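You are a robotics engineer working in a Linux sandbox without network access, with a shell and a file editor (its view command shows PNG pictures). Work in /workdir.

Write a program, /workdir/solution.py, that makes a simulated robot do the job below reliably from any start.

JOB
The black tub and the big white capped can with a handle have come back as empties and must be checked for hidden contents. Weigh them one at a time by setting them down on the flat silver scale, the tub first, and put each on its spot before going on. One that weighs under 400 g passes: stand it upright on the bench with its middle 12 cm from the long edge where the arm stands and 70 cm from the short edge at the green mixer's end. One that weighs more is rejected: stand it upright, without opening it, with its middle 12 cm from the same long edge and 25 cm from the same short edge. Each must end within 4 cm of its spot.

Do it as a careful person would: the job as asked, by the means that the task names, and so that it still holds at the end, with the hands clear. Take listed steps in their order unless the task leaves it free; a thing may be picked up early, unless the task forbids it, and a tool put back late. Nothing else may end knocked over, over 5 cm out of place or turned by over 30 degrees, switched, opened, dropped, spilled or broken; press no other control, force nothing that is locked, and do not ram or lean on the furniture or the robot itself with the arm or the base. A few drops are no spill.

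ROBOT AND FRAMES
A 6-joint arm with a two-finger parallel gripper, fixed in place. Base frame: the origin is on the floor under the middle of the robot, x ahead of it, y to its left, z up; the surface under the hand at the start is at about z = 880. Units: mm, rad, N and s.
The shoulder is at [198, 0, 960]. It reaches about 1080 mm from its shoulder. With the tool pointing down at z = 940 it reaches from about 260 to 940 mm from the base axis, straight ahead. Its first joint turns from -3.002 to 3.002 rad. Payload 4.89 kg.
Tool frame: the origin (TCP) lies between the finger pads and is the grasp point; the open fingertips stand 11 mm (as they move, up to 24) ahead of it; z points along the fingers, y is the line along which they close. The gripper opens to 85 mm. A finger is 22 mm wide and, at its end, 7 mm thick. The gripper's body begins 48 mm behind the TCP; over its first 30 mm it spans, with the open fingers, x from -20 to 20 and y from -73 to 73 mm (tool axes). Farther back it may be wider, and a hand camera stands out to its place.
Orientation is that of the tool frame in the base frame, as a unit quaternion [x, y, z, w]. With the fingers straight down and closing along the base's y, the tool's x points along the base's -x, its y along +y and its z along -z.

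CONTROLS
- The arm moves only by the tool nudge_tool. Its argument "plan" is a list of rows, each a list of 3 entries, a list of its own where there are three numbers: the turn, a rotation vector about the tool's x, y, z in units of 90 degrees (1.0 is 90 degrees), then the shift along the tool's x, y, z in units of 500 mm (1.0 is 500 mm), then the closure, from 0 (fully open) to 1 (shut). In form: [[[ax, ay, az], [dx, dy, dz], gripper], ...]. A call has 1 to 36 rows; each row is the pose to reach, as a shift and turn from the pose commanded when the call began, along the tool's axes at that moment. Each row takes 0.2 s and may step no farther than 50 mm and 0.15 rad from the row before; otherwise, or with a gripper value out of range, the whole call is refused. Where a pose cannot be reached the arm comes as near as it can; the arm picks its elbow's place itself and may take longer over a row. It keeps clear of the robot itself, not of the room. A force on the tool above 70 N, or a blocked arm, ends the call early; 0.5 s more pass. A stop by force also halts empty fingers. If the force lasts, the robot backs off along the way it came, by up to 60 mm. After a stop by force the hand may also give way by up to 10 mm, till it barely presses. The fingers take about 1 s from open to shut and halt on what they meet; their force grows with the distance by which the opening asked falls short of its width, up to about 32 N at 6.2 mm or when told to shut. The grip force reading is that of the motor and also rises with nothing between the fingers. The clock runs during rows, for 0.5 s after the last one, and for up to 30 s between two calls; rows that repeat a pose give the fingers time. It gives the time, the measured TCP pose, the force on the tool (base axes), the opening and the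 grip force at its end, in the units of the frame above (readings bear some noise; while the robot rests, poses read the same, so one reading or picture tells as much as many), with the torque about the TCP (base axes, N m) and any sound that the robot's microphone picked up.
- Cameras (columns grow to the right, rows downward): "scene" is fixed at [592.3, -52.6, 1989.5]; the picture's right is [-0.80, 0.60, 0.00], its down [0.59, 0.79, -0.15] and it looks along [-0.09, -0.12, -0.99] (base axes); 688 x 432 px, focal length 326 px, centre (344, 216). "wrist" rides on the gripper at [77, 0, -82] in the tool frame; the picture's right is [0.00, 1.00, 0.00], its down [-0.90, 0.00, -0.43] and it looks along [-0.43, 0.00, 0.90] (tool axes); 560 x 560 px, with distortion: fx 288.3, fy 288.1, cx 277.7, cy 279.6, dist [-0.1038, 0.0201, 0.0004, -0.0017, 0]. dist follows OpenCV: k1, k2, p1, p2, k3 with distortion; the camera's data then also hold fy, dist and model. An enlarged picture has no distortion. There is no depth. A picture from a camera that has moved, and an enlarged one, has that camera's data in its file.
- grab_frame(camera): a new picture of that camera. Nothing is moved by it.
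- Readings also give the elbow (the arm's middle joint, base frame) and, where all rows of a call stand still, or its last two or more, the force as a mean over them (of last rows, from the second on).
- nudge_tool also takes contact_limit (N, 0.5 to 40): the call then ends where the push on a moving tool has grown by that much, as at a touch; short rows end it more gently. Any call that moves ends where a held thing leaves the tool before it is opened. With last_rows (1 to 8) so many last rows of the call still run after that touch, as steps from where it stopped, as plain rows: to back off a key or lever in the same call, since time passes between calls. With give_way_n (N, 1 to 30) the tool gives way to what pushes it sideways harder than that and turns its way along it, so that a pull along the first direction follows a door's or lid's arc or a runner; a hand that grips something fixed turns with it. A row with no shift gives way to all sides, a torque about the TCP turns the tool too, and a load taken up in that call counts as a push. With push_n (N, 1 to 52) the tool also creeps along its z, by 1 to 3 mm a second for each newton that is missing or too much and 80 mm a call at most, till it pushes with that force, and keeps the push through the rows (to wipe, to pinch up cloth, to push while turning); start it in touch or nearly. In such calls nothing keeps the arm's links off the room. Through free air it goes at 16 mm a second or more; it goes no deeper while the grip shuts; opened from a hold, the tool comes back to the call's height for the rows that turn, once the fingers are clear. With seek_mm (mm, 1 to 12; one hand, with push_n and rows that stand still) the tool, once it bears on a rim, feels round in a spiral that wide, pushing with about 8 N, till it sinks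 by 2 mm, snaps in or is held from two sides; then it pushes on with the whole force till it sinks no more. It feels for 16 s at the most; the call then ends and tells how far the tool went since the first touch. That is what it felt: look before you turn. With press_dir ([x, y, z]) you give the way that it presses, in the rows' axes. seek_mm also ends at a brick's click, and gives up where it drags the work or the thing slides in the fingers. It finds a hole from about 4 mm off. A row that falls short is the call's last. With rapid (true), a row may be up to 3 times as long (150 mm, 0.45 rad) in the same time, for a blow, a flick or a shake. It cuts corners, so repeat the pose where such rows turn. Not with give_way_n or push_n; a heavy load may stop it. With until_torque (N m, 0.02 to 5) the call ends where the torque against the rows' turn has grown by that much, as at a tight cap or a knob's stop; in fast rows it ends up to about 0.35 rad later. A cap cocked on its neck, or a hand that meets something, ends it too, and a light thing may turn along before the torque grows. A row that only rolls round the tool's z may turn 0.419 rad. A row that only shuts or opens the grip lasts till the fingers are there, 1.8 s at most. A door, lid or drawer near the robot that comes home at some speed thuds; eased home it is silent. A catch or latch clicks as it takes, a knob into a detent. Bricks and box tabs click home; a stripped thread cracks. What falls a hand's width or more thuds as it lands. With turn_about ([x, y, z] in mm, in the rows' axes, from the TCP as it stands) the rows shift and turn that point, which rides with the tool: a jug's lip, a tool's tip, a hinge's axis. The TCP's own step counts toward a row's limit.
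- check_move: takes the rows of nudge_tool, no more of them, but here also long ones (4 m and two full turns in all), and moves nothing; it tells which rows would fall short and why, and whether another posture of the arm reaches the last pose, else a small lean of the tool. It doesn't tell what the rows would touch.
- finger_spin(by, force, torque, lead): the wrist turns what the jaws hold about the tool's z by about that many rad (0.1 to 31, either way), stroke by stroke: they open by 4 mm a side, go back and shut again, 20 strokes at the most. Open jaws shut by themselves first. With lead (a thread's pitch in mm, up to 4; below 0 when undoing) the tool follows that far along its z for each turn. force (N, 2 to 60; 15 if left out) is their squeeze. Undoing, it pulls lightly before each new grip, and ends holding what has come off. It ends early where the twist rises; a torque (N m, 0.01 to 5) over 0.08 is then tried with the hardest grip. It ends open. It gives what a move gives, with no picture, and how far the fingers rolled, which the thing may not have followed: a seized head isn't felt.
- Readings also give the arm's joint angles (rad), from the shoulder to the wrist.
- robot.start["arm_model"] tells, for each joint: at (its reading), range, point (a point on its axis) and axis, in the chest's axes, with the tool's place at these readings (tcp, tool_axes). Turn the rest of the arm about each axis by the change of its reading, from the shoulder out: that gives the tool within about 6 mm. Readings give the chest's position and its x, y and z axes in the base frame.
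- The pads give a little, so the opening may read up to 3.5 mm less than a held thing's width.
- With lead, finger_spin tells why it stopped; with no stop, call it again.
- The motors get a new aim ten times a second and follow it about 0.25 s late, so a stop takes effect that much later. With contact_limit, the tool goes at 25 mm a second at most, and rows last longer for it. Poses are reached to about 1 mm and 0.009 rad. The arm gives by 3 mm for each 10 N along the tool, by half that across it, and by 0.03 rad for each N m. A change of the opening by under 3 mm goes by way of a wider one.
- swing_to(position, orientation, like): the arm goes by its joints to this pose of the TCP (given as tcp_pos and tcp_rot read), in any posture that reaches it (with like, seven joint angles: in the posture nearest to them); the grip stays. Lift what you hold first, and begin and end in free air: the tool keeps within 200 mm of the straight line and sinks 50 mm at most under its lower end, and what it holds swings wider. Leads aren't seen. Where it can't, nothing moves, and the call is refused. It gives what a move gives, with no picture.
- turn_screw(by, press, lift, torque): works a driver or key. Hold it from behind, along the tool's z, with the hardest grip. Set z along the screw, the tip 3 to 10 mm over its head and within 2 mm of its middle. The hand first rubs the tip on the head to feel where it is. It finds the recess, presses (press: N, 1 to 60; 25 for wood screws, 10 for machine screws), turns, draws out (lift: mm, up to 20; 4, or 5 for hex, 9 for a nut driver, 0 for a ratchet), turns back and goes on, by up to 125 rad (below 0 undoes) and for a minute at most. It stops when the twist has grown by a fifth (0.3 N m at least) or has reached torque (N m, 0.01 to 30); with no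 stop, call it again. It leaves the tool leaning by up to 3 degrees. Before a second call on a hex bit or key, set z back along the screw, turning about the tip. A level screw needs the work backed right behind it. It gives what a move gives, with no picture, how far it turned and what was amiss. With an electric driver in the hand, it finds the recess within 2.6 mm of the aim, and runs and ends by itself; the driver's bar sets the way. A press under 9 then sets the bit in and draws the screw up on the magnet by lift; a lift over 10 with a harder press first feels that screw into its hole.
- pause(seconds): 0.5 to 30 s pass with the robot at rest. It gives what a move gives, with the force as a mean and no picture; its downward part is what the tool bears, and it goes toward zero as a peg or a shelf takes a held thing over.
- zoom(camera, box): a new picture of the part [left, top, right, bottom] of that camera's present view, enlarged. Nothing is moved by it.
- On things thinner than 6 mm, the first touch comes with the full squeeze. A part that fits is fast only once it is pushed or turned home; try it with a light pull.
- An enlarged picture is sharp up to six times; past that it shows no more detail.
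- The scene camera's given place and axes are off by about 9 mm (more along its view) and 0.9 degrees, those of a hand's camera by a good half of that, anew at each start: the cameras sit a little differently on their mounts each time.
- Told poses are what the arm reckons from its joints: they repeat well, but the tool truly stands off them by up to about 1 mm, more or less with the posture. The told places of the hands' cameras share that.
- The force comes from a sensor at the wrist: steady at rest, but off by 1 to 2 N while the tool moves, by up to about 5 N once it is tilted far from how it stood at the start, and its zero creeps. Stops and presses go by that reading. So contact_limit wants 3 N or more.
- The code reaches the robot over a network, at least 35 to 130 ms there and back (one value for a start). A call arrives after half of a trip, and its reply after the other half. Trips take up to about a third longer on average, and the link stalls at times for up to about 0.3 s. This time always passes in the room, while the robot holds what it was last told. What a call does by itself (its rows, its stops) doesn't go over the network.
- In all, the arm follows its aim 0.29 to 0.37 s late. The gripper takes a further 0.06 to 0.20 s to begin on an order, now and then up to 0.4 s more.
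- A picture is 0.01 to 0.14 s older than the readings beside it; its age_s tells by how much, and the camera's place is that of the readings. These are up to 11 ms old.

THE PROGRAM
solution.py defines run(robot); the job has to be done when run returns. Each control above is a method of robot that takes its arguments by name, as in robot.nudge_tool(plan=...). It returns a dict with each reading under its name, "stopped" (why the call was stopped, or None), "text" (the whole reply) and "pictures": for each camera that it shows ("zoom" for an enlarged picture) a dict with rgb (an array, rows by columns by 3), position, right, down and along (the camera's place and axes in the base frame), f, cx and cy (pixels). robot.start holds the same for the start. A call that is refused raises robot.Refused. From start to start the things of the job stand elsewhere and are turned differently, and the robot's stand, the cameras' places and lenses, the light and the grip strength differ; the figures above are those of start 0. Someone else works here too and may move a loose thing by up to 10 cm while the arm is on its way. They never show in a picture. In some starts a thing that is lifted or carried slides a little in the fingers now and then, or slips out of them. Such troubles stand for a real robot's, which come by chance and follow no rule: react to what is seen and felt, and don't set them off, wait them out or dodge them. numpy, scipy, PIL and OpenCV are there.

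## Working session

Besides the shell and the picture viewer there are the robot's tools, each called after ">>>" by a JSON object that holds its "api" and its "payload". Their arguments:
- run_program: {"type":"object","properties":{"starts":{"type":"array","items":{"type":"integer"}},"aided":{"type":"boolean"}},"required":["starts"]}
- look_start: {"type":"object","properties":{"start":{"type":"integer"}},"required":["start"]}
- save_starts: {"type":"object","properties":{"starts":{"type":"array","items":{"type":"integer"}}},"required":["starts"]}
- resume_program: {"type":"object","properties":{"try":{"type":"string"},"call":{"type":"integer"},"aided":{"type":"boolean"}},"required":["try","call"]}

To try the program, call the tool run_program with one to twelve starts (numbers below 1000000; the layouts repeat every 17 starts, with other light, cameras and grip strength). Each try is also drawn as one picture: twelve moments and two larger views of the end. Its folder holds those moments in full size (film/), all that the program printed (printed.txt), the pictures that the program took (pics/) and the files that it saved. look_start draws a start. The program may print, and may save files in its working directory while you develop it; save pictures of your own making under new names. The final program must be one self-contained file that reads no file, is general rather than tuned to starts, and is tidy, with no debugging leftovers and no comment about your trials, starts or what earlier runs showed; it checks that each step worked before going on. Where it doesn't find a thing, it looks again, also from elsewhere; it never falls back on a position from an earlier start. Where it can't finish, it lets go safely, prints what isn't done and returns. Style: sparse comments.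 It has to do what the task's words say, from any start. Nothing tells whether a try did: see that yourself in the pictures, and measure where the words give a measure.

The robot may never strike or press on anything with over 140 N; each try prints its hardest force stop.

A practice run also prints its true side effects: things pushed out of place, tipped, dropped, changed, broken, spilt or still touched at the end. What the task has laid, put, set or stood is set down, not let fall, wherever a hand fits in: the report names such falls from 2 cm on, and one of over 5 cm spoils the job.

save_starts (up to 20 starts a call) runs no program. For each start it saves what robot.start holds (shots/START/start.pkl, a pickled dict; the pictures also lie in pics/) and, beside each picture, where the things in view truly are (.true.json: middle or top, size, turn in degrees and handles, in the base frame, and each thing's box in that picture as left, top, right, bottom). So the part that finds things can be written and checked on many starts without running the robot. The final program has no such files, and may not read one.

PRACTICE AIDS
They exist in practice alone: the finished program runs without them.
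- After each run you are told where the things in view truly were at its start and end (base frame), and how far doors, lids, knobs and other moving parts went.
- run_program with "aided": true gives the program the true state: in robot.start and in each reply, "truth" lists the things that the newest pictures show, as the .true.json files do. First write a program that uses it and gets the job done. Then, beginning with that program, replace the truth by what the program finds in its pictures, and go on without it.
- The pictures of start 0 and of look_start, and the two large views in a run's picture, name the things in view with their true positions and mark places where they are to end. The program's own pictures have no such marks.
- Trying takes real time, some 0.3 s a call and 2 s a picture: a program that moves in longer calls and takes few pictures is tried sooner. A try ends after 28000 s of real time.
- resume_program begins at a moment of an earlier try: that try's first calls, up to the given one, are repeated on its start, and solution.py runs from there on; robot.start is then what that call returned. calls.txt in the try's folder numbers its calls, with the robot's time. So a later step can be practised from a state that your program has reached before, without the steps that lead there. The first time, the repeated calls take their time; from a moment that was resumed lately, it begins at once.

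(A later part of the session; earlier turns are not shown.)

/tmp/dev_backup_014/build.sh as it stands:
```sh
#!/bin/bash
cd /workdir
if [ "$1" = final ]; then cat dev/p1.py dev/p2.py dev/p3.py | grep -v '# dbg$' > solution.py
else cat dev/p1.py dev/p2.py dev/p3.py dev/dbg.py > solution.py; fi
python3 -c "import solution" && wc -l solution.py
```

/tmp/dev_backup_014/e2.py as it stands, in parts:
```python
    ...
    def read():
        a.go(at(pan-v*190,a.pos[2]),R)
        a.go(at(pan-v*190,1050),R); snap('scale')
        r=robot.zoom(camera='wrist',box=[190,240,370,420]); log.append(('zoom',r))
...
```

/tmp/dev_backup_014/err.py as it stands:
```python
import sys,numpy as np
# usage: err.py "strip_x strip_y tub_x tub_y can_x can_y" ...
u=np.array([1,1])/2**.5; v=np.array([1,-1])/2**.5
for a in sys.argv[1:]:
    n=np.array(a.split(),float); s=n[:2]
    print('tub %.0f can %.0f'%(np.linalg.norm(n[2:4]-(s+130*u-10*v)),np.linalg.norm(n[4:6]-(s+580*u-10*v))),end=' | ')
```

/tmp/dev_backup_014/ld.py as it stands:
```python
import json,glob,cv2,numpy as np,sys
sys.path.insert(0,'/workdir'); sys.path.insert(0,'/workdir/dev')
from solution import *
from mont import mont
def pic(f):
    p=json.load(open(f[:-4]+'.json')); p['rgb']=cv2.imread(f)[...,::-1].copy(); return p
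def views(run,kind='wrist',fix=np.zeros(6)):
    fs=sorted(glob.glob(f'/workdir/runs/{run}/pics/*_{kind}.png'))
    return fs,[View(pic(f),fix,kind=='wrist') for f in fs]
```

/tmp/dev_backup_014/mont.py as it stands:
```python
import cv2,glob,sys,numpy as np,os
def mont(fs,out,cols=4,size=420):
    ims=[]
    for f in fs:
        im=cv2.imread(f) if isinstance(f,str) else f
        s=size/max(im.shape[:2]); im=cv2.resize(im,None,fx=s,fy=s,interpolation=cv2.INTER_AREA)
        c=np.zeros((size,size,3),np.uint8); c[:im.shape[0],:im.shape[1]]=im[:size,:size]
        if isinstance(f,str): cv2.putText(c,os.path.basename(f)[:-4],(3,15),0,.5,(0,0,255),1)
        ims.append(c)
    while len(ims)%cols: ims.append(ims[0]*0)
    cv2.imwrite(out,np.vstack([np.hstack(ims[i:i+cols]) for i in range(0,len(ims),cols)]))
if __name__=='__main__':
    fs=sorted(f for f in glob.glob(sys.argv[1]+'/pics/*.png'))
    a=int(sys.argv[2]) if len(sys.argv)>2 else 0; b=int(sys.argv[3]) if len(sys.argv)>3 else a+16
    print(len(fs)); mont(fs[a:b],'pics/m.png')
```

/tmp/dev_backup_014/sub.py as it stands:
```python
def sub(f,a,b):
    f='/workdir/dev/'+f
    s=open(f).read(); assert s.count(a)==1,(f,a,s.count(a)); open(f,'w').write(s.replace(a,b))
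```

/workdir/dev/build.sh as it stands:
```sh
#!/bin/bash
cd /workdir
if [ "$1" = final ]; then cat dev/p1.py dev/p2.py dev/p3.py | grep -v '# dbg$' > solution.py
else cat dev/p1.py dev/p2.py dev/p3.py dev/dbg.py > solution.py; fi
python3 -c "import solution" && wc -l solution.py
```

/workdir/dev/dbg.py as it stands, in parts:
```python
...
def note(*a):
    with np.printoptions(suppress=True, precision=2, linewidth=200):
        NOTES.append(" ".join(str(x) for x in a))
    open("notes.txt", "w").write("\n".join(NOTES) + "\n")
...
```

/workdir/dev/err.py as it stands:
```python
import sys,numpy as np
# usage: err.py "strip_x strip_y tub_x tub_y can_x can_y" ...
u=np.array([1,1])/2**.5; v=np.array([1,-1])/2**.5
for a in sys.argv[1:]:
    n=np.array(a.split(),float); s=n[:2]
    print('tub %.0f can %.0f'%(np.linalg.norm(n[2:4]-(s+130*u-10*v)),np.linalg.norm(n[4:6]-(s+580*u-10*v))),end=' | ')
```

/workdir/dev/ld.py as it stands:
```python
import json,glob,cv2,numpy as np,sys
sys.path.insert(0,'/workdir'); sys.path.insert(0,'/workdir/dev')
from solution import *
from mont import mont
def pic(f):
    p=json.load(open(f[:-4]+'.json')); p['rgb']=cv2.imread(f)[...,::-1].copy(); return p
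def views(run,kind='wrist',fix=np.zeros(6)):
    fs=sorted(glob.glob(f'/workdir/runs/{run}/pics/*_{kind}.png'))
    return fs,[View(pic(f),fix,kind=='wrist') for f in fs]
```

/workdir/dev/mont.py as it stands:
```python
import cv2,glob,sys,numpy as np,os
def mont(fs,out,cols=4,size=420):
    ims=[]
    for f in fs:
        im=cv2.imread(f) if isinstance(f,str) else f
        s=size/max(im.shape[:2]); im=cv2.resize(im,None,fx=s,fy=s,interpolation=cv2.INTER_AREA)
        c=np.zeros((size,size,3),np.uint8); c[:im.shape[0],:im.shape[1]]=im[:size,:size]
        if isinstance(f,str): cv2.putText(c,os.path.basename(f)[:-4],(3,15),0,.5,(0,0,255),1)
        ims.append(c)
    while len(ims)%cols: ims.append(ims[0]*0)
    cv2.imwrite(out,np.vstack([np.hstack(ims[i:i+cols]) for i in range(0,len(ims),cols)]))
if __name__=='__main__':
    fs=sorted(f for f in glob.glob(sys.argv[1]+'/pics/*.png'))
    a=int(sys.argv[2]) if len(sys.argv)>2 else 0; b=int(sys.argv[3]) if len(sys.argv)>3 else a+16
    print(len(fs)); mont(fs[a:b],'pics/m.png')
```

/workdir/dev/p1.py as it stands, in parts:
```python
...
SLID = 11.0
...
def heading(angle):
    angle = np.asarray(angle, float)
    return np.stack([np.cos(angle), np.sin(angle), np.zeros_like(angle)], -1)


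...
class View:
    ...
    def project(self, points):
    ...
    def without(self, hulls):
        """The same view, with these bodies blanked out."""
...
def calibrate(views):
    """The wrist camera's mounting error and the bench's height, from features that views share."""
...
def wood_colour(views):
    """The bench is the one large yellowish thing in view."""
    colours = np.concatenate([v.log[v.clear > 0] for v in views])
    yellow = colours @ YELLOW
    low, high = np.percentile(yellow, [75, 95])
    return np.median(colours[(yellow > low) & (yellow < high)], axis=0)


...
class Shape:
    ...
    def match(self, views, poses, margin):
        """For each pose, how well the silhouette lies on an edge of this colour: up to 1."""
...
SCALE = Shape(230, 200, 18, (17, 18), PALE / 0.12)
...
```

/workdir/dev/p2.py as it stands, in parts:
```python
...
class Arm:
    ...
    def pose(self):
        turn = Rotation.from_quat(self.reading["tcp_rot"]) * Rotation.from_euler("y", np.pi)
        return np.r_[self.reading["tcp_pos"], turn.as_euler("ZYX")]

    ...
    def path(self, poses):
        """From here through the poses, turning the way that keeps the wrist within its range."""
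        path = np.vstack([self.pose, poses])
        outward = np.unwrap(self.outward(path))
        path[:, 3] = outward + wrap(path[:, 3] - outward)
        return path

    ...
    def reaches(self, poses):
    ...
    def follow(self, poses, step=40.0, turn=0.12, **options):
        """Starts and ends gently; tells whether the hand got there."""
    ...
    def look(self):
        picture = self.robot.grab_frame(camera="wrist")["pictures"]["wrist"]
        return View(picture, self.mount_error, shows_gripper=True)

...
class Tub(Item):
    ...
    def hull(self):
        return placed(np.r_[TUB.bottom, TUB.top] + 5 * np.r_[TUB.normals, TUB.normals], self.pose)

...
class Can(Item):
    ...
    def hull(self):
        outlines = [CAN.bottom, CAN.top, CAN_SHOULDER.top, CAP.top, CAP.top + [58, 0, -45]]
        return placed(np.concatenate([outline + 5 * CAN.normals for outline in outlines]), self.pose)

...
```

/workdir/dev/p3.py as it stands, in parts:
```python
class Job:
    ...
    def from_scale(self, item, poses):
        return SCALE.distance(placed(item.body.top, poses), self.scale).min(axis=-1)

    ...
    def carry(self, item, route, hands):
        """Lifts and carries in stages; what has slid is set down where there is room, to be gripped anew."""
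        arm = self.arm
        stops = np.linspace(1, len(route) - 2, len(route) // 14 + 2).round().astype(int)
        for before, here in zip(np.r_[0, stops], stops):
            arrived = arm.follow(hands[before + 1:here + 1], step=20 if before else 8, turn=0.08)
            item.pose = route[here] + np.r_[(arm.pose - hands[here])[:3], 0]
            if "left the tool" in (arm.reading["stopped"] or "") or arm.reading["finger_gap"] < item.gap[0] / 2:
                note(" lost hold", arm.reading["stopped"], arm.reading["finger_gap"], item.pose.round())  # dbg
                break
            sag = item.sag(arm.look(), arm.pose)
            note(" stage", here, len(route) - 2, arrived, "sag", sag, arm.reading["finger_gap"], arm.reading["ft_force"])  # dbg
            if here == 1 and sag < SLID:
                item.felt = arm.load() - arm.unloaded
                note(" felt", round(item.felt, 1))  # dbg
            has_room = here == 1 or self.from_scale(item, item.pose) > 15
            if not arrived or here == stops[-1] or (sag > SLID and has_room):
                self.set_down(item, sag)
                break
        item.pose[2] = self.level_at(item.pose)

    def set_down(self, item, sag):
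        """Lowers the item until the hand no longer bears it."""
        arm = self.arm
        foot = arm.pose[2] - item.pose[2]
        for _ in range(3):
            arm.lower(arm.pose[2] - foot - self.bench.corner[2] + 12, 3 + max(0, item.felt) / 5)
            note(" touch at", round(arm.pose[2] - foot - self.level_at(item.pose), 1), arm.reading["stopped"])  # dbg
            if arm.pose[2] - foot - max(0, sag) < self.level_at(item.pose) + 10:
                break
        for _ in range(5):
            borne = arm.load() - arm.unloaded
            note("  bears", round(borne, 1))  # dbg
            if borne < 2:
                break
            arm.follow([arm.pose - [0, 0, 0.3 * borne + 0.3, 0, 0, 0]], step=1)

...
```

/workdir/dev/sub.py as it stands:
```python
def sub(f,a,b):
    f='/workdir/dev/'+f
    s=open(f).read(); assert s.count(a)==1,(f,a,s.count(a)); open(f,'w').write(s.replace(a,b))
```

```bash
cd /workdir && python3 dev/err.py "230 -343 315 -242 633 73" "230 -343 318 -249 642 72" "265 -308 350 -210 672 108" "301 -272 384 -173 706 142" "336 -378 420 -282 739 42" "265 -378 352 -280 672 36"; echo; for s in 2 5 15 4 16 13; do echo "=== $s"; grep -v -E '^(display|  bears| see|scale match|mount|short| felt| gap|located)' runs/015_start$s/notes.txt | sed -e 's/the arm would meet the robot.s body.*/body/' | awk '/^ stage/{printf "[%s/%s sag %s] ",$2,$3,$6; next} /^  check/{c++; next} {if(c){printf "(%d checks failed) ",c; c=0}; print}' | cut -c1-210; done
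```

```text
tub 2 can 1 | tub 6 can 9 | tub 1 can 4 | tub 2 can 4 | tub 3 can 3 | tub 2 can 5 | 
=== 2
things [ 121.1 -545.7  880.     0. ] [573.6 -40.  880.    0.5] [ 519.4  -477.47  880.      5.5 ]
route 71 tightest 36.0 at ends [36. 48.]
grip [-60.   0.  -7.] to -60.0 cost 2
[1/73 sag -5.0] [13/73 sag -4.0] [25/73 sag -2.5] [37/73 sag -4.0] [49/73 sag -2.5] [61/73 sag -5.0] [73/73 sag -5.0]  touch at 3.1 stopped in row 33: the force on the tool changed by as much as was asked; the 
route 44 tightest 26.0 at ends [56. 26.]
grip [-45.   0.  -7.] to -45.0 cost 1
[1/46 sag 6.0] [12/46 sag 5.0] [24/46 sag 4.0] [35/46 sag 5.5] [46/46 sag 3.5]  touch at 3.6 stopped in row 32: the force on the tool changed by as much as was asked; the commanded pose now lies on the row's li
things [ 315.1 -244.2  880.     0. ] [573.2 -40.  880.    0.5] [ 519.5  -477.27  880.      5.49]
route 65 tightest 38.0 at ends [59. 48.]
grip [300.   0.   0.] to 315.0 cost 9
[1/67 sag -1.0] [14/67 sag 3.0] [27/67 sag 3.0] [41/67 sag 1.0] [54/67 sag -2.0] [67/67 sag -2.5]  touch at 0.5 stopped in row 35: the force on the tool changed by as much as was asked; the commanded pose now l
route 77 tightest 38.0 at ends [48. 90.]
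grip [300.   0.   0.] to 345.0 cost 14
[1/79 sag -2.0] [14/79 sag 2.5] [27/79 sag 1.5] [40/79 sag 1.0] [53/79 sag 0.0] [66/79 sag 0.5] [79/79 sag 1.5]  touch at 2.3 stopped in row 34: the force on the tool changed by as much as was asked; the comman
=== 5
things [ 168.7 -407.6  880.     0. ] [624.7  25.4 880.    0.5] [ 597.48 -555.26  880.      5.5 ]
(4 checks failed) route 69 tightest 24.0 at ends [24. 66.]
(2 checks failed) grip [300.   0.   7.] to 300.0 cost 1
[1/71 sag -5.5] [13/71 sag -4.0] [24/71 sag -3.5] [36/71 sag -3.5] [48/71 sag -3.0] [59/71 sag -5.0] [71/71 sag -4.0] (2 checks failed)  touch at 2.1 stopped in row 34: the force on the tool changed by as much 
route 58 tightest 59.0 at ends [ 66. 137.]
grip [-45.   0.  -7.] to -45.0 cost 1
[1/60 sag 23.5]  touch at 40.4 stopped in row 7: the force on the tool changed by as much as was asked; the commanded pose now lies on the row's line, as far along as the tool got
 touch at 40.3 stopped in row 3: the force on the tool changed by as much as was asked; the commanded pose now lies on the row's line, as far along as the tool got
 touch at 40.3 stopped in row 3: the force on the tool changed by as much as was asked; the commanded pose now lies on the row's line, as far along as the tool got
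route 59 tightest 59.0 at ends [ 68. 137.]
grip [-45.   0.  -7.] to -45.0 cost 3
[1/61 sag 0.5] [13/61 sag 8.0] [25/61 sag 8.0] [37/61 sag 13.5]  touch at 17.5 stopped in row 24: the force on the tool changed by as much as was asked; the commanded pose now lies on the row's line, as far alo
route 24 tightest 86.0 at ends [ 86. 137.]
grip [315.   0.   7.] to 315.0 cost 0
[1/26 sag -1.5] [9/26 sag 0.0] [18/26 sag -2.0] [26/26 sag -1.5]  touch at 0.4 stopped in row 35: the force on the tool changed by as much as was asked; the commanded pose now lies on the row's line, as far alo
things [ 320.7 -249.8  880.     0. ] [624.6  24.7 880.    0.5] [ 598.08 -555.36  880.      5.5 ]
route 76 tightest 54.0 at ends [76. 59.]
grip [315. -22.   0.] to 330.0 cost 65
[1/78 sag -0.5] [14/78 sag 0.0] [27/78 sag 0.0] [40/78 sag 0.5] [52/78 sag 0.0] [65/78 sag 0.0] [78/78 sag 0.5]  touch at 1.3 stopped in row 35: the force on the tool changed by as much as was asked; the comman
route 82 tightest 49.0 at ends [58. 91.]
grip [345. -22.   0.] to 315.0 cost 71
[1/84 sag -0.5] [13/84 sag -0.5] [25/84 sag 0.0] [37/84 sag -0.5] [48/84 sag -0.5] [60/84 sag 0.5] [72/84 sag 0.5] [84/84 sag -0.5]  touch at 1.7 stopped in row 34: the force on the tool changed by as much as w
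=== 15
things [ 178.3 -440.6  880.     0. ] [512.8 -77.9 880.    4.5] [ 632.26 -518.47  880.      5.49]
(4 checks failed) route 76 tightest 56.0 at ends [56. 64.]
(2 checks failed) grip [300.   0.   7.] to 300.0 cost 1
[1/78 sag -5.0] [14/78 sag -5.0] [27/78 sag -5.0] [40/78 sag -5.5] [52/78 sag -4.5] [65/78 sag -5.5] [78/78 sag -4.5] (2 checks failed)  touch at 1.3 stopped in row 34: the force on the tool changed by as much 
route 58 tightest 32.0 at ends [64. 32.]
grip [285.   0.   7.] to 330.0 cost 15
[1/60 sag 5.0] [13/60 sag 3.5] [25/60 sag 3.5] [36/60 sag 4.0] [48/60 sag 3.5] [60/60 sag 2.5]  touch at 1.5 stopped in row 34: the force on the tool changed by as much as was asked; the commanded pose now lies
things [ 352.3 -210.2  880.     0. ] [512.3 -77.8 880.    4.5] [ 632.06 -518.37  880.      5.49]
route 60 tightest 33.0 at ends [33. 57.]
grip [345. -22.   0.] to 315.0 cost 66
[1/62 sag -0.5] [13/62 sag 0.0] [25/62 sag -0.5] [38/62 sag -0.5] [50/62 sag 0.0] [62/62 sag 1.0]  touch at 0.3 stopped in row 35: the force on the tool changed by as much as was asked; the commanded pose now l
route 82 tightest 56.0 at ends [57. 88.]
grip [315. -22.   0.] to 360.0 cost 70
[1/84 sag 1.0] [13/84 sag 1.0] [25/84 sag 0.0] [37/84 sag 0.5] [48/84 sag 0.0] [60/84 sag 0.5] [72/84 sag 0.5] [84/84 sag 0.0]  touch at 0.6 stopped in row 35: the force on the tool changed by as much as was as
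=== 4
things [ 358.1 -345.9  880.     0. ] [538.7  14.6 880.    3.5] [ 667.11 -482.82  880.      5.49]
route 55 tightest 24.0 at ends [24. 71.]
grip [-30.   0.  -7.] to -30.0 cost 0
route 44 tightest 52.0 at ends [52. 71.]
grip [-30.   0.  -7.] to -30.0 cost 0
[1/46 sag -3.5] [12/46 sag -2.5] [24/46 sag -2.5] [35/46 sag -4.0] [46/46 sag -4.5]  touch at 2.3 stopped in row 34: the force on the tool changed by as much as was asked; the commanded pose now lies on the row
route 59 tightest 58.0 at ends [78. 66.]
grip [315.   0.   7.] to 315.0 cost 0
[1/61 sag 0.0] [13/61 sag 4.0] [25/61 sag 5.5] [37/61 sag 9.5] [49/61 sag 10.5] [61/61 sag 8.5]  touch at 7.5 stopped in row 30: the force on the tool changed by as much as was asked; the commanded pose now lie
things [ 385.1 -174.1  880.     0. ] [539.   14.6 880.    3.6] [ 667.31 -482.62  880.      5.5 ]
route 67 tightest 61.0 at ends [72. 61.]
grip [315. -22.   0.] to 345.0 cost 69
[1/69 sag 0.0] [12/69 sag 0.0] [24/69 sag 0.0] [35/69 sag 0.5] [46/69 sag 0.5] [58/69 sag 0.5] [69/69 sag 0.5]  touch at 1.7 stopped in row 35: the force on the tool changed by as much as was asked; the command
route 84 tightest 49.0 at ends [56. 89.]
grip [330. -22.   0.] to 360.0 cost 67
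[1/86 sag 0.0] [13/86 sag -0.5] [25/86 sag -1.0] [37/86 sag -0.5] [50/86 sag -0.5] [62/86 sag -0.5] [74/86 sag 0.0] [86/86 sag -0.5]  touch at 1.0 stopped in row 35: the force on the tool changed by as much as 
=== 16
things [ 388.  -452.9  880.     0. ] [ 596.4 -139.9  880.     0.6] [ 714.49 -604.98  880.      5.5 ]
route 60 tightest 31.0 at ends [31. 66.]
grip [255.   0.   7.] to 255.0 cost 20
[1/62 sag 3.5] [13/62 sag 3.0] [25/62 sag 3.5] [38/62 sag 3.5] [50/62 sag 3.0] [62/62 sag 4.0]  touch at 0.5 stopped in row 35: the force on the tool changed by as much as was asked; the commanded pose now lies
route 61 tightest 55.0 at ends [66. 55.]
grip [240.   0.   7.] to 285.0 cost 30
[1/63 sag 0.0] [13/63 sag 0.5] [26/63 sag 0.5] [38/63 sag 0.5] [51/63 sag -1.0] [63/63 sag 0.5]  touch at 0.9 stopped in row 34: the force on the tool changed by as much as was asked; the commanded pose now lie
things [ 419.7 -281.9  880.     0. ] [ 597.  -140.   880.     0.5] [ 714.49 -605.08  880.      5.5 ]
route 65 tightest 51.0 at ends [58. 59.]
grip [285. -44.   0.] to 300.0 cost 125
[1/67 sag 0.5] [14/67 sag 1.0] [27/67 sag 0.5] [41/67 sag 0.5] [54/67 sag 1.0] [67/67 sag 1.0]  touch at 0.8 stopped in row 35: the force on the tool changed by as much as was asked; the commanded pose now lies
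route 93 tightest 51.0 at ends [ 59. 118.]
grip [300. -44.   0.] to 315.0 cost 125
[1/95 sag 1.0] [14/95 sag 0.0] [28/95 sag -1.0] [41/95 sag 0.5] [55/95 sag 1.0] [68/95 sag 1.0] [82/95 sag 1.0] [95/95 sag 1.0]  touch at 1.5 stopped in row 35: the force on the tool changed by as much as was a
=== 13
things [ 291.1 -404.   880.     0. ] [587.4 -92.2 880.    5.8] [ 604.98 -503.14  880.      5.5 ]
route 45 tightest 73.0 at ends [76. 84.]
grip [-45.   0.  -7.] to -45.0 cost 0
[1/47 sag -2.0] [12/47 sag -1.0] [24/47 sag -1.0] [36/47 sag -2.5] [47/47 sag -1.5]  touch at 2.7 stopped in row 33: the force on the tool changed by as much as was asked; the commanded pose now lies on the row
route 48 tightest 84.0 at ends [ 84. 146.]
grip [-30.   0.  -7.] to -30.0 cost 0
[1/50 sag 2.0] [13/50 sag 3.0] [26/50 sag 2.5] [38/50 sag 1.5] [50/50 sag 3.5]  touch at 2.1 stopped in row 34: the force on the tool changed by as much as was asked; the commanded pose now lies on the row's li
things [ 351.6 -281.   880.     0. ] [587.7 -92.6 880.    5.8] [ 604.98 -503.34  880.      5.5 ]
route 57 tightest 65.0 at ends [69. 66.]
grip [ 30. -12.   0.] to -75.0 cost 63
[1/59 sag -0.5] [13/59 sag 1.0] [24/59 sag 0.5] [36/59 sag 0.5] [47/59 sag -0.5] [59/59 sag 1.5]  touch at 0.6 stopped in row 35: the force on the tool changed by as much as was asked; the commanded pose now li
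route 74 tightest 65.0 at ends [66. 88.]
grip [300. -12.   0.] to 360.0 cost 48
[1/76 sag -1.5] [14/76 sag 0.5] [26/76 sag 0.0] [38/76 sag -0.5] [51/76 sag 0.0] [64/76 sag 0.0] [76/76 sag 0.0]  touch at 0.7 stopped in row 35: the force on the tool changed by as much as was asked; the comma
```

```bash
cd /workdir && python3 - <<'E'
import sys; sys.path.insert(0,'dev')
from sub import sub
sub('p3.py','''        arm = self.arm
        stops = np.linspace(1, len(route) - 2, len(route) // 14 + 2).round().astype(int)
        for before, here in zip(np.r_[0, stops], stops):
            arrived = arm.follow(hands[before + 1:here + 1], step=20 if before else 8, turn=0.08)
''','''        arm, sag = self.arm, 0.0
        stops = np.linspace(1, len(route) - 2, len(route) // 14 + 2).round().astype(int)
        for before, here in zip(np.r_[0, stops], stops):
            stage = hands[before + 1:here + 1]
            if sag > SLID and arm.reaches(stage + [0, 0, sag, 0, 0, 0]):
                stage = stage + [0, 0, sag, 0, 0, 0]
            arrived = arm.follow(stage, step=20 if before else 8, turn=0.08)
''')
sub('p3.py','''            sag = item.sag(arm.look(), arm.pose)
''','''            view = arm.look()
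            sag = item.sag(view, arm.pose)
            if here == stops[-1] and self.from_scale(item, item.pose) < 0:  # dbg
                note(" scale under", SCALE.match([view.without([item.hull()])], self.scale[None], 4).round(2))  # dbg
''')
sub('p3.py''',''', 1), arm.reading["stopped"])  # dbg
            if arm.pose[2] - foot''',''', 1), bool(arm.reading["stopped"]))  # dbg
            if arm.pose[2] - foot''')
E
dev/build.sh
cat > dev/sum.sh <<'E'
#!/bin/bash
for d in /workdir/runs/$1_*; do echo "== ${d##*/}: $(python3 /workdir/dev/sum.py $d)"; done
E
cat > dev/sum.py <<'E'
import sys,re
L=open(sys.argv[1]+'/notes.txt').read().split('\n')
out=[];sags=[];checks=0;loc=[];see=[]
for l in L:
    w=l.split()
    if not w: continue
    if w[0]=='stage': sags.append(float(w[5])); 
    if w[0]=='stage' and w[3]!='True': out.append('NOT ARRIVED '+l)
    elif w[0]=='check': checks+=1
    elif w[0]=='located': loc.append(float(w[-2]))
    elif w[0]=='see': see.append(float(w[-1]))
    elif w[0]=='route': out.append('| r'+w[3][:-2])
    elif w[0]=='grip' and 'cost' in w: out.append('c'+w[-1])
    elif w[0]=='touch': out.append((f'sag{max(sags):.0f} ' if sags else '')+'t'+w[2]+('' if w[3]=='True' else '!')); sags=[]
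    elif l.startswith(' scale under'): out.append('su'+w[-1])
    elif w[0]=='scale' and float(w[-1])<0.55: out.append(l)
    elif w[0]=='mount': out.append('long'+w[-3]+'/'+w[-1])
    elif w[0]=='short': out.append('short'+w[2])
    elif w[0]=='display' and w[1] not in('0','140','1590'): out.append(l)
    elif w[0] not in('stage','things','display','bears','felt','gap','scale'): out.append(l[:120])
print(' '.join(out),f'|| checks {checks} loc>={min(loc,default=0)} see>={min(see,default=0)}')
E
chmod +x dev/sum.sh
```

```text
1035 solution.py
```

>>> {"api": "run_program", "payload": {"starts": [40,42,44,48,60,62,69,90]}}

```text
start 40: the program ran to its end; ended at 383 s after 264 calls; force stops 0; side effects: none; picture: runs/016_start40/film.png
truly, at the start (base frame, mm): mortar tub middle [346.0, -408.0, 928.0], turned 154.0 degrees; kitchen scale pan top [629.0, -515.0, 898.0], turned -135.0 degrees; bench front strip top [336.0, -378.0, 880.0], turned -135.0 degrees; deionised water jug middle [622.0, -42.0, 1014.0], turned 3.0 degrees; kitchen scale tare button middle [509.0, -487.0, 899.0], slid to -0.0 (shut 0.0, open 2.0); lid middle [622.0, -42.0, 1140.0], turned 3.0 degrees; dosing cup middle [711.0, -358.0, 923.0], turned -135.0 degrees; kitchen scale middle [616.0, -503.0, 889.0], turned -135.0 degrees; measuring jug middle [775.0, -195.0, 952.0], turned 45.0 degrees
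truly, at the end (base frame, mm): mortar tub middle [723.0, 16.0, 928.0], turned -120.0 degrees; bench front strip top [336.0, -378.0, 880.0], turned -135.0 degrees; deionised water jug middle [630.0, -513.0, 1032.0], turned 48.0 degrees; lid middle [630.0, -513.0, 1158.0], turned 48.0 degrees; kitchen scale tare button middle [509.0, -487.0, 899.0], slid to -0.0 (shut 0.0, open 2.0); kitchen scale middle [616.0, -503.0, 889.0], turned -135.0 degrees
truly, parts that move: kitchen scale tare button slides from 0 (shut) to 2 (open) mm: -0 at the start, -0 to -0 on the way, -0 at the end; mixer switch turns from -60 (shut) to 60 (open) degrees: -60 at the start, -60 to -60 on the way, -60 at the end; belt start button slides from 0 (shut) to 4 (open) mm: -0 at the start, -0 to -0 on the way, -0 at the end; plasticiser pump slides from 0 (shut) to 13 (open) mm: -0 at the start, -0 to -0 on the way, -0 at the end; mixer paddle turns from 0 (shut) to 360 (open) degrees: -0 at the start, -0 to -0 on the way, -0 at the end; emergency stop slides from 0 (shut) to 7 (open) mm: 0 at the start, 0 to 0 on the way, 0 at the end; belt direction switch turns from -35 (shut) to 35 (open) degrees: -35 at the start, -35 to -35 on the way, -35 at the end; feed power switch turns from 0 (shut) to 90 (open) degrees: 90 at the start, 90 to 90 on the way, 90 at the end
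The tub weighs 140 g: passed.
The can weighs 1590 g: rejected.
Not finished: something stands where the can has to go. Not on its spot: can.

start 42: the program ran to its end; ended at 419 s after 290 calls; force stops 0; side effects: none; picture: runs/016_start42/film.png
truly, at the start (base frame, mm): mortar tub middle [189.0, -441.0, 928.0], turned 131.0 degrees; kitchen scale pan top [598.0, -538.0, 898.0], turned -135.0 degrees; bench front strip top [301.0, -343.0, 880.0], turned -135.0 degrees; deionised water jug middle [612.0, 18.0, 1014.0], turned 96.0 degrees; lid middle [612.0, 18.0, 1140.0], turned 96.0 degrees
truly, at the end (base frame, mm): mortar tub middle [391.0, -243.0, 928.0], turned 135.0 degrees; kitchen scale pan top [597.0, -538.0, 898.0], turned -135.0 degrees; bench front strip top [301.0, -343.0, 880.0], turned -135.0 degrees; deionised water jug middle [707.0, 73.0, 1014.0], turned -8.0 degrees; lid middle [707.0, 73.0, 1140.0], turned -8.0 degrees; mixer switch middle [938.0, -4.0, 1157.0], turned to -60.0 degrees (shut -60.0, open 60.0); mixer head middle [1050.0, -117.0, 1180.0], slid to 0.0 (shut 0.0, open 170.0); measuring jug middle [744.0, -218.0, 952.0], turned 45.0 degrees
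truly, parts that move: kitchen scale tare button slides from 0 (shut) to 2 (open) mm: -0 at the start, -0 to -0 on the way, -0 at the end; mixer switch turns from -60 (shut) to 60 (open) degrees: -60 at the start, -60 to -60 on the way, -60 at the end; mixer head slides from 0 (shut) to 170 (open) mm: 0 at the start, 0 to 0 on the way, 0 at the end; belt start button slides from 0 (shut) to 4 (open) mm: -0 at the start, -0 to -0 on the way, -0 at the end; belt direction switch turns from -35 (shut) to 35 (open) degrees: -35 at the start, -35 to -35 on the way, -35 at the end; belt stop button slides from 0 (shut) to 4 (open) mm: -0 at the start, -0 to -0 on the way, -0 at the end; belt speed switch turns from -35 (shut) to 35 (open) degrees: -35 at the start, -35 to -35 on the way, -35 at the end; emergency stop slides from 0 (shut) to 7 (open) mm: 0 at the start, 0 to 0 on the way, 0 at the end
The tub weighs 140 g: passed.
The can weighs 1590 g: rejected.
Both are weighed and stand on their spots.

start 44: the program ran to its end; ended at 386 s after 276 calls; force stops 0; side effects: none; picture: runs/016_start44/film.png
truly, at the start (base frame, mm): mortar tub middle [118.0, -470.0, 928.0], turned -38.0 degrees; kitchen scale pan top [592.0, -479.0, 898.0], turned -135.0 degrees; bench front strip top [301.0, -343.0, 880.0], turned -135.0 degrees; deionised water jug middle [663.0, -13.0, 1014.0], turned 63.0 degrees; belt start button middle [211.0, -714.0, 943.0], slid to -0.0 (shut 0.0, open 4.0); belt stop button middle [164.0, -761.0, 943.0], slid to -0.0 (shut 0.0, open 4.0); belt direction switch middle [255.0, -759.0, 944.0], turned to -35.0 degrees (shut -35.0, open 35.0); kitchen scale tare button middle [472.0, -450.0, 899.0], slid to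 -0.0 (shut 0.0, open 2.0); gauging trowel middle [-88.0, -696.0, 908.0], turned -135.0 degrees; belt speed switch middle [209.0, -805.0, 944.0], turned to -35.0 degrees (shut -35.0, open 35.0); emergency stop middle [311.0, -815.0, 961.0], slid to 0.0 (shut 0.0, open 7.0)
truly, at the end (base frame, mm): mortar tub middle [387.0, -241.0, 928.0], turned -44.0 degrees; kitchen scale pan top [592.0, -479.0, 898.0], turned -135.0 degrees; bench front strip top [301.0, -343.0, 880.0], turned -135.0 degrees; deionised water jug middle [708.0, 71.0, 1014.0], turned 124.0 degrees; lid middle [708.0, 71.0, 1140.0], turned 124.0 degrees; mixer switch middle [938.0, -4.0, 1157.0], turned to -60.0 degrees (shut -60.0, open 60.0); measuring jug middle [738.0, -159.0, 952.0], turned 45.0 degrees; mixer head middle [1050.0, -117.0, 1180.0], slid to 0.0 (shut 0.0, open 170.0)
truly, parts that move: belt start button slides from 0 (shut) to 4 (open) mm: -0 at the start, -0 to -0 on the way, -0 at the end; belt stop button slides from 0 (shut) to 4 (open) mm: -0 at the start, -0 to -0 on the way, -0 at the end; belt direction switch turns from -35 (shut) to 35 (open) degrees: -35 at the start, -35 to -35 on the way, -35 at the end; kitchen scale tare button slides from 0 (shut) to 2 (open) mm: -0 at the start, -0 to -0 on the way, -0 at the end; belt speed switch turns from -35 (shut) to 35 (open) degrees: -35 at the start, -35 to -35 on the way, -35 at the end; emergency stop slides from 0 (shut) to 7 (open) mm: 0 at the start, 0 to 0 on the way, 0 at the end; mixer switch turns from -60 (shut) to 60 (open) degrees: -60 at the start, -60 to -60 on the way, -60 at the end; mixer head slides from 0 (shut) to 170 (open) mm: 0 at the start, 0 to 0 on the way, 0 at the end
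The tub weighs 140 g: passed.
The can weighs 1590 g: rejected.
Both are weighed and stand on their spots.

start 48: the program ran to its end; ended at 375 s after 262 calls; force stops 0; side effects: none; picture: runs/016_start48/film.png
truly, at the start (base frame, mm): mortar tub middle [317.0, -393.0, 928.0], turned 132.0 degrees; kitchen scale pan top [595.0, -541.0, 898.0], turned -135.0 degrees; bench front strip top [301.0, -343.0, 880.0], turned -135.0 degrees; deionised water jug middle [566.0, -38.0, 1014.0], turned 92.0 degrees; belt start button middle [211.0, -714.0, 943.0], slid to -0.0 (shut 0.0, open 4.0)
truly, at the end (base frame, mm): mortar tub middle [385.0, -246.0, 928.0], turned -179.0 degrees; kitchen scale pan top [595.0, -541.0, 898.0], turned -135.0 degrees; bench front strip top [301.0, -343.0, 880.0], turned -135.0 degrees; deionised water jug middle [703.0, 69.0, 1014.0], turned 91.0 degrees; lid middle [703.0, 69.0, 1140.0], turned 91.0 degrees; mixer switch middle [938.0, -4.0, 1157.0], turned to -60.0 degrees (shut -60.0, open 60.0); mixer head middle [1050.0, -117.0, 1180.0], slid to 0.0 (shut 0.0, open 170.0); measuring jug middle [741.0, -221.0, 952.0], turned 45.0 degrees
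truly, parts that move: belt start button slides from 0 (shut) to 4 (open) mm: -0 at the start, -0 to -0 on the way, -0 at the end; kitchen scale tare button slides from 0 (shut) to 2 (open) mm: -0 at the start, -0 to -0 on the way, -0 at the end; mixer switch turns from -60 (shut) to 60 (open) degrees: -60 at the start, -60 to -60 on the way, -60 at the end; mixer head slides from 0 (shut) to 170 (open) mm: 0 at the start, 0 to 0 on the way, 0 at the end; belt direction switch turns from -35 (shut) to 35 (open) degrees: -35 at the start, -35 to -35 on the way, -35 at the end; emergency stop slides from 0 (shut) to 7 (open) mm: 0 at the start, 0 to 0 on the way, 0 at the end; plasticiser pump slides from 0 (shut) to 13 (open) mm: -0 at the start, -0 to -0 on the way, -0 at the end; belt speed switch turns from -35 (shut) to 35 (open) degrees: -35 at the start, -35 to -35 on the way, -35 at the end
The tub weighs 140 g: passed.
The can weighs 1590 g: rejected.
Both are weighed and stand on their spots.

start 60: the program ran to its end; ended at 402 s after 280 calls; force stops 0; side effects: none; picture: runs/016_start60/film.png
truly, at the start (base frame, mm): mortar tub middle [147.0, -488.0, 928.0], turned -36.0 degrees; kitchen scale pan top [634.0, -521.0, 898.0], turned -135.0 degrees; bench front strip top [265.0, -308.0, 880.0], turned -135.0 degrees; deionised water jug middle [495.0, -4.0, 1014.0], turned 142.0 degrees; belt start button middle [175.0, -679.0, 943.0], slid to -0.0 (shut 0.0, open 4.0); belt direction switch middle [220.0, -723.0, 944.0], turned to -35.0 degrees (shut -35.0, open 35.0); belt stop button middle [129.0, -725.0, 943.0], slid to -0.0 (shut 0.0, open 4.0)
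truly, at the end (base frame, mm): mortar tub middle [352.0, -212.0, 928.0], turned -41.0 degrees; kitchen scale pan top [634.0, -521.0, 898.0], turned -135.0 degrees; bench front strip top [265.0, -308.0, 880.0], turned -135.0 degrees; deionised water jug middle [670.0, 110.0, 1014.0], turned 83.0 degrees; lid middle [670.0, 110.0, 1140.0], turned 83.0 degrees; mixer switch middle [902.0, 31.0, 1157.0], turned to -60.0 degrees (shut -60.0, open 60.0); mixer head middle [1015.0, -82.0, 1180.0], slid to 0.0 (shut 0.0, open 170.0)
truly, parts that move: belt start button slides from 0 (shut) to 4 (open) mm: -0 at the start, -0 to -0 on the way, -0 at the end; belt direction switch turns from -35 (shut) to 35 (open) degrees: -35 at the start, -35 to -35 on the way, -35 at the end; belt stop button slides from 0 (shut) to 4 (open) mm: -0 at the start, -0 to -0 on the way, -0 at the end; kitchen scale tare button slides from 0 (shut) to 2 (open) mm: -0 at the start, -0 to -0 on the way, -0 at the end; plasticiser pump slides from 0 (shut) to 13 (open) mm: -0 at the start, -0 to -0 on the way, -0 at the end; mixer switch turns from -60 (shut) to 60 (open) degrees: -60 at the start, -60 to -60 on the way, -60 at the end; mixer head slides from 0 (shut) to 170 (open) mm: 0 at the start, 0 to 0 on the way, 0 at the end; mixer paddle turns from 0 (shut) to 360 (open) degrees: -0 at the start, -0 to -0 on the way, -0 at the end
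The tub weighs 140 g: passed.
The can weighs 1590 g: rejected.
Both are weighed and stand on their spots.

start 62: the program ran to its end; ended at 421 s after 283 calls; force stops 0; side effects: none; picture: runs/016_start62/film.png
truly, at the start (base frame, mm): mortar tub middle [87.0, -558.0, 928.0], turned 146.0 degrees; kitchen scale pan top [560.0, -575.0, 898.0], turned -135.0 degrees; bench front strip top [265.0, -378.0, 880.0], turned -135.0 degrees; deionised water jug middle [610.0, -62.0, 1014.0], turned -109.0 degrees; lid middle [610.0, -62.0, 1140.0], turned -109.0 degrees; kitchen scale tare button middle [440.0, -547.0, 899.0], slid to -0.0 (shut 0.0, open 2.0)
truly, at the end (base frame, mm): mortar tub middle [351.0, -279.0, 928.0], turned 146.0 degrees; kitchen scale pan top [560.0, -575.0, 898.0], turned -135.0 degrees; bench front strip top [265.0, -378.0, 880.0], turned -135.0 degrees; deionised water jug middle [671.0, 37.0, 1014.0], turned -94.0 degrees; lid middle [671.0, 37.0, 1140.0], turned -94.0 degrees; mixer switch middle [902.0, -39.0, 1157.0], turned to -60.0 degrees (shut -60.0, open 60.0); mixer head middle [1015.0, -152.0, 1180.0], slid to 0.0 (shut 0.0, open 170.0); measuring jug middle [707.0, -255.0, 952.0], turned 45.0 degrees
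truly, parts that move: kitchen scale tare button slides from 0 (shut) to 2 (open) mm: -0 at the start, -0 to -0 on the way, -0 at the end; plasticiser pump slides from 0 (shut) to 13 (open) mm: -0 at the start, -0 to -0 on the way, -0 at the end; mixer switch turns from -60 (shut) to 60 (open) degrees: -60 at the start, -60 to -60 on the way, -60 at the end; mixer head slides from 0 (shut) to 170 (open) mm: 0 at the start, 0 to 0 on the way, 0 at the end; belt start button slides from 0 (shut) to 4 (open) mm: -0 at the start, -0 to -0 on the way, -0 at the end; belt stop button slides from 0 (shut) to 4 (open) mm: -0 at the start, -0 to -0 on the way, -0 at the end; belt direction switch turns from -35 (shut) to 35 (open) degrees: -35 at the start, -35 to -35 on the way, -35 at the end; belt speed switch turns from -35 (shut) to 35 (open) degrees: -35 at the start, -35 to -35 on the way, -35 at the end
The tub weighs 140 g: passed.
The can weighs 1590 g: rejected.
Both are weighed and stand on their spots.

start 69: the program ran to its end; ended at 487 s after 352 calls; force stops 0; side effects: none; picture: runs/016_start69/film.png
truly, at the start (base frame, mm): mortar tub middle [135.0, -477.0, 928.0], turned -152.0 degrees; kitchen scale pan top [569.0, -496.0, 898.0], turned -135.0 degrees; bench front strip top [265.0, -308.0, 880.0], turned -135.0 degrees; deionised water jug middle [625.0, 2.0, 1014.0], turned 19.0 degrees; lid middle [625.0, 2.0, 1140.0], turned 19.0 degrees; measuring jug middle [715.0, -175.0, 952.0], turned 45.0 degrees; dosing cup middle [652.0, -338.0, 923.0], turned -135.0 degrees
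truly, at the end (base frame, mm): mortar tub middle [353.0, -214.0, 928.0], turned -148.0 degrees; kitchen scale pan top [569.0, -496.0, 898.0], turned -135.0 degrees; bench front strip top [265.0, -308.0, 880.0], turned -135.0 degrees; deionised water jug middle [675.0, 105.0, 1014.0], turned 17.0 degrees; lid middle [675.0, 105.0, 1140.0], turned 17.0 degrees; mixer switch middle [902.0, 31.0, 1157.0], turned to -60.0 degrees (shut -60.0, open 60.0); mixer head middle [1015.0, -81.0, 1180.0], slid to 0.0 (shut 0.0, open 170.0); measuring jug middle [715.0, -175.0, 952.0], turned 45.0 degrees
truly, parts that move: kitchen scale tare button slides from 0 (shut) to 2 (open) mm: -0 at the start, -0 to -0 on the way, -0 at the end; plasticiser pump slides from 0 (shut) to 13 (open) mm: -0 at the start, -0 to -0 on the way, -0 at the end; mixer switch turns from -60 (shut) to 60 (open) degrees: -60 at the start, -60 to -60 on the way, -60 at the end; mixer head slides from 0 (shut) to 170 (open) mm: 0 at the start, 0 to 0 on the way, 0 at the end; mixer paddle turns from 0 (shut) to 360 (open) degrees: -0 at the start, -0 to -0 on the way, -0 at the end; belt start button slides from 0 (shut) to 4 (open) mm: -0 at the start, -0 to -0 on the way, -0 at the end; belt stop button slides from 0 (shut) to 4 (open) mm: -0 at the start, -0 to -0 on the way, -0 at the end; belt direction switch turns from -35 (shut) to 35 (open) degrees: -35 at the start, -35 to -35 on the way, -35 at the end
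The tub weighs 140 g: passed.
The can weighs 1590 g: rejected.
Both are weighed and stand on their spots.

start 90: the program ran to its end; ended at 394 s after 276 calls; force stops 0; side effects: none; picture: runs/016_start90/film.png
truly, at the start (base frame, mm): mortar tub middle [167.0, -409.0, 928.0], turned -178.0 degrees; kitchen scale pan top [610.0, -568.0, 898.0], turned -135.0 degrees; bench front strip top [230.0, -343.0, 880.0], turned -135.0 degrees; deionised water jug middle [624.0, 26.0, 1014.0], turned 29.0 degrees; lid middle [624.0, 26.0, 1140.0], turned 29.0 degrees
truly, at the end (base frame, mm): mortar tub middle [321.0, -247.0, 928.0], turned -174.0 degrees; kitchen scale pan top [610.0, -568.0, 898.0], turned -135.0 degrees; bench front strip top [230.0, -343.0, 880.0], turned -135.0 degrees; deionised water jug middle [639.0, 72.0, 1014.0], turned 15.0 degrees; lid middle [639.0, 72.0, 1140.0], turned 15.0 degrees; mixer switch middle [867.0, -4.0, 1157.0], turned to -60.0 degrees (shut -60.0, open 60.0); mixer head middle [980.0, -117.0, 1180.0], slid to 0.0 (shut 0.0, open 170.0)
truly, parts that move: kitchen scale tare button slides from 0 (shut) to 2 (open) mm: -0 at the start, -0 to -0 on the way, -0 at the end; plasticiser pump slides from 0 (shut) to 13 (open) mm: -0 at the start, -0 to -0 on the way, -0 at the end; mixer switch turns from -60 (shut) to 60 (open) degrees: -60 at the start, -60 to -60 on the way, -60 at the end; mixer head slides from 0 (shut) to 170 (open) mm: 0 at the start, 0 to 0 on the way, 0 at the end; mixer paddle turns from 0 (shut) to 360 (open) degrees: -0 at the start, -0 to -0 on the way, -0 at the end; belt start button slides from 0 (shut) to 4 (open) mm: -0 at the start, -0 to -0 on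 the way, -0 at the end; belt direction switch turns from -35 (shut) to 35 (open) degrees: -35 at the start, -35 to -35 on the way, -35 at the end; belt stop button slides from 0 (shut) to 4 (open) mm: -0 at the start, -0 to -0 on the way, -0 at the end
The tub weighs 140 g: passed.
The can weighs 1590 g: rejected.
Both are weighed and stand on their spots.
```

```bash
cd /workdir; python3 dev/err.py "301 -343 391 -243 707 73" "301 -343 387 -241 708 71" "301 -343 385 -246 703 69" "265 -308 352 -212 670 110" "265 -378 351 -279 671 37" "265 -308 353 -214 675 105" "230 -343 321 -247 639 72"; echo; dev/sum.sh 016; head -8 runs/016_start40/notes.txt
```

```text
tub 5 can 3 | tub 3 can 5 | tub 2 can 5 | tub 4 can 2 | tub 1 can 4 | tub 6 can 8 | tub 7 can 6 | 
== 016_start40: long-45.0/0.2 short0.33 | r51 c0 su[0.69] sag-8 t1.1 | r64 c0 sag1 t0.0 | r-19 c103 | r-19 c96 sag-2 t3.0 | r22 c48 su[0.72] sag0 t2.2 | r-110 || checks 0 loc>=0.61 see>=0.63
== 016_start42: long-45.0/0.21 short0.44 | r51 c1 | r51 c1 su[0.71] sag8 t20.1 t19.2 t18.9 display None display None | r51 c1 sag2 t3.1 | r37 c44 su[0.83] sag2 t2.0 | r40 c65 sag2 t0.7 || checks 0 loc>=0.66 see>=0.34
== 016_start44: long-45.0/0.21 short0.51 | r51 c2 su[0.71] sag2 t0.1 display None display None | r51 c1 sag4 t2.0 | r31 c6 su[0.77] sag2 t-0.3 | r31 c52 sag0 t0.6 || checks 4 loc>=0.66 see>=0.65
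== 016_start48: long-45.0/0.26 short0.55 | r51 c1 su[0.67] sag-4 t1.4 | r51 c15 sag3 t0.5 | r44 c44 su[0.68] sag0 t1.1 | r38 c45 sag0 t0.9 || checks 0 loc>=0.66 see>=0.67
== 016_start60: long-44.75/0.21 short0.44 | r33 c1 su[0.75] sag9 t1.3 display None display None | r64 c2 sag0 t3.5 | r53 c58 su[0.73] sag0 t1.3 | r44 c64 sag1 t0.7 || checks 0 loc>=0.68 see>=0.55
== 016_start62: long-45.0/0.24 short0.39 | r53 c2 su[0.7] sag2 t0.0 | r53 c3 | r48 c3 sag6 t1.2 | r46 c41 su[0.8] sag1 t1.7 | r46 c54 sag0 t0.2 || checks 1 loc>=0.62 see>=0.15
== 016_start69: long-45.0/0.25 short0.41 | r48 c1 | r17 c1 sag23 t39.8 t39.8 t39.8 | r18 c1  lost hold None 0.0 [ 258. -343.  928.    0.] | r48 c0 su[0.71] sag2 t-0.6 display None display None | r48 c1 sag4 t7.0 | r41 c15 su[0.76] sag4 t0.6 | r26 c50 sag-0 t1.4 || checks 12 loc>=0.54 see>=0.15
== 016_start90: long-45.0/0.24 short0.46 | r31 c1 su[0.76] sag0 t0.8 | r26 c1 sag8 t8.7 | r51 c65 su[0.31] sag0 t0.6 | r51 c71 sag0 t1.4 || checks 4 loc>=0.67 see>=0.6
mount [-4.  -4.4 -1.2] 881.9 long -45.0 337.0 0.2
scale match 0.67
things [ 343.7 -408.2  880.     0. ] [621.8 -42.4 880.    0. ] [ 614.92 -504.51  880.      5.5 ]
short -1175.0 0.33 [1129.  592.  880.]
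display 0
display 0
located tub [ 344.3 -408.7  880.     0. ] free [0.3 0.  0.3] 0.75 2
route 40 tightest 51.0 at ends [84. 51.]
```

```bash
cd /workdir && cat > dev/t_short.py <<'E'
import sys; sys.path.insert(0,'dev')
from ld import *
fs,vs=views('016_start40'); vs=vs[1:10]; me,h=calibrate(vs)
inward=np.radians(-45); base=np.r_[198,0,880.]; front=base+337*heading(inward); along=inward-np.pi/2
ims=[]
for v in vs[3:7]:
    im=v.rgb[...,::-1].copy()
    for off,c in((-1175,(0,0,255)),(-807,(0,200,0))):
        p=v.project(front+off*heading(along)+np.arange(10,231,10)[:,None]*heading(inward))
        for q in p:
            if q[0]>-1e3: cv2.circle(im,tuple(np.int32(q)),2,c,-1)
    ims.append(im)
cv2.imwrite('/tmp/m.png',np.vstack([np.hstack(ims[:2]),np.hstack(ims[2:])]))
print(np.exp(wood_colour(vs[4:6]))-8,np.exp(wood_colour(vs))-8)
E
python3 dev/t_short.py
```

```text
[230.58023 200.99092 162.5902 ] [209.61047 181.58017 145.03372]
```

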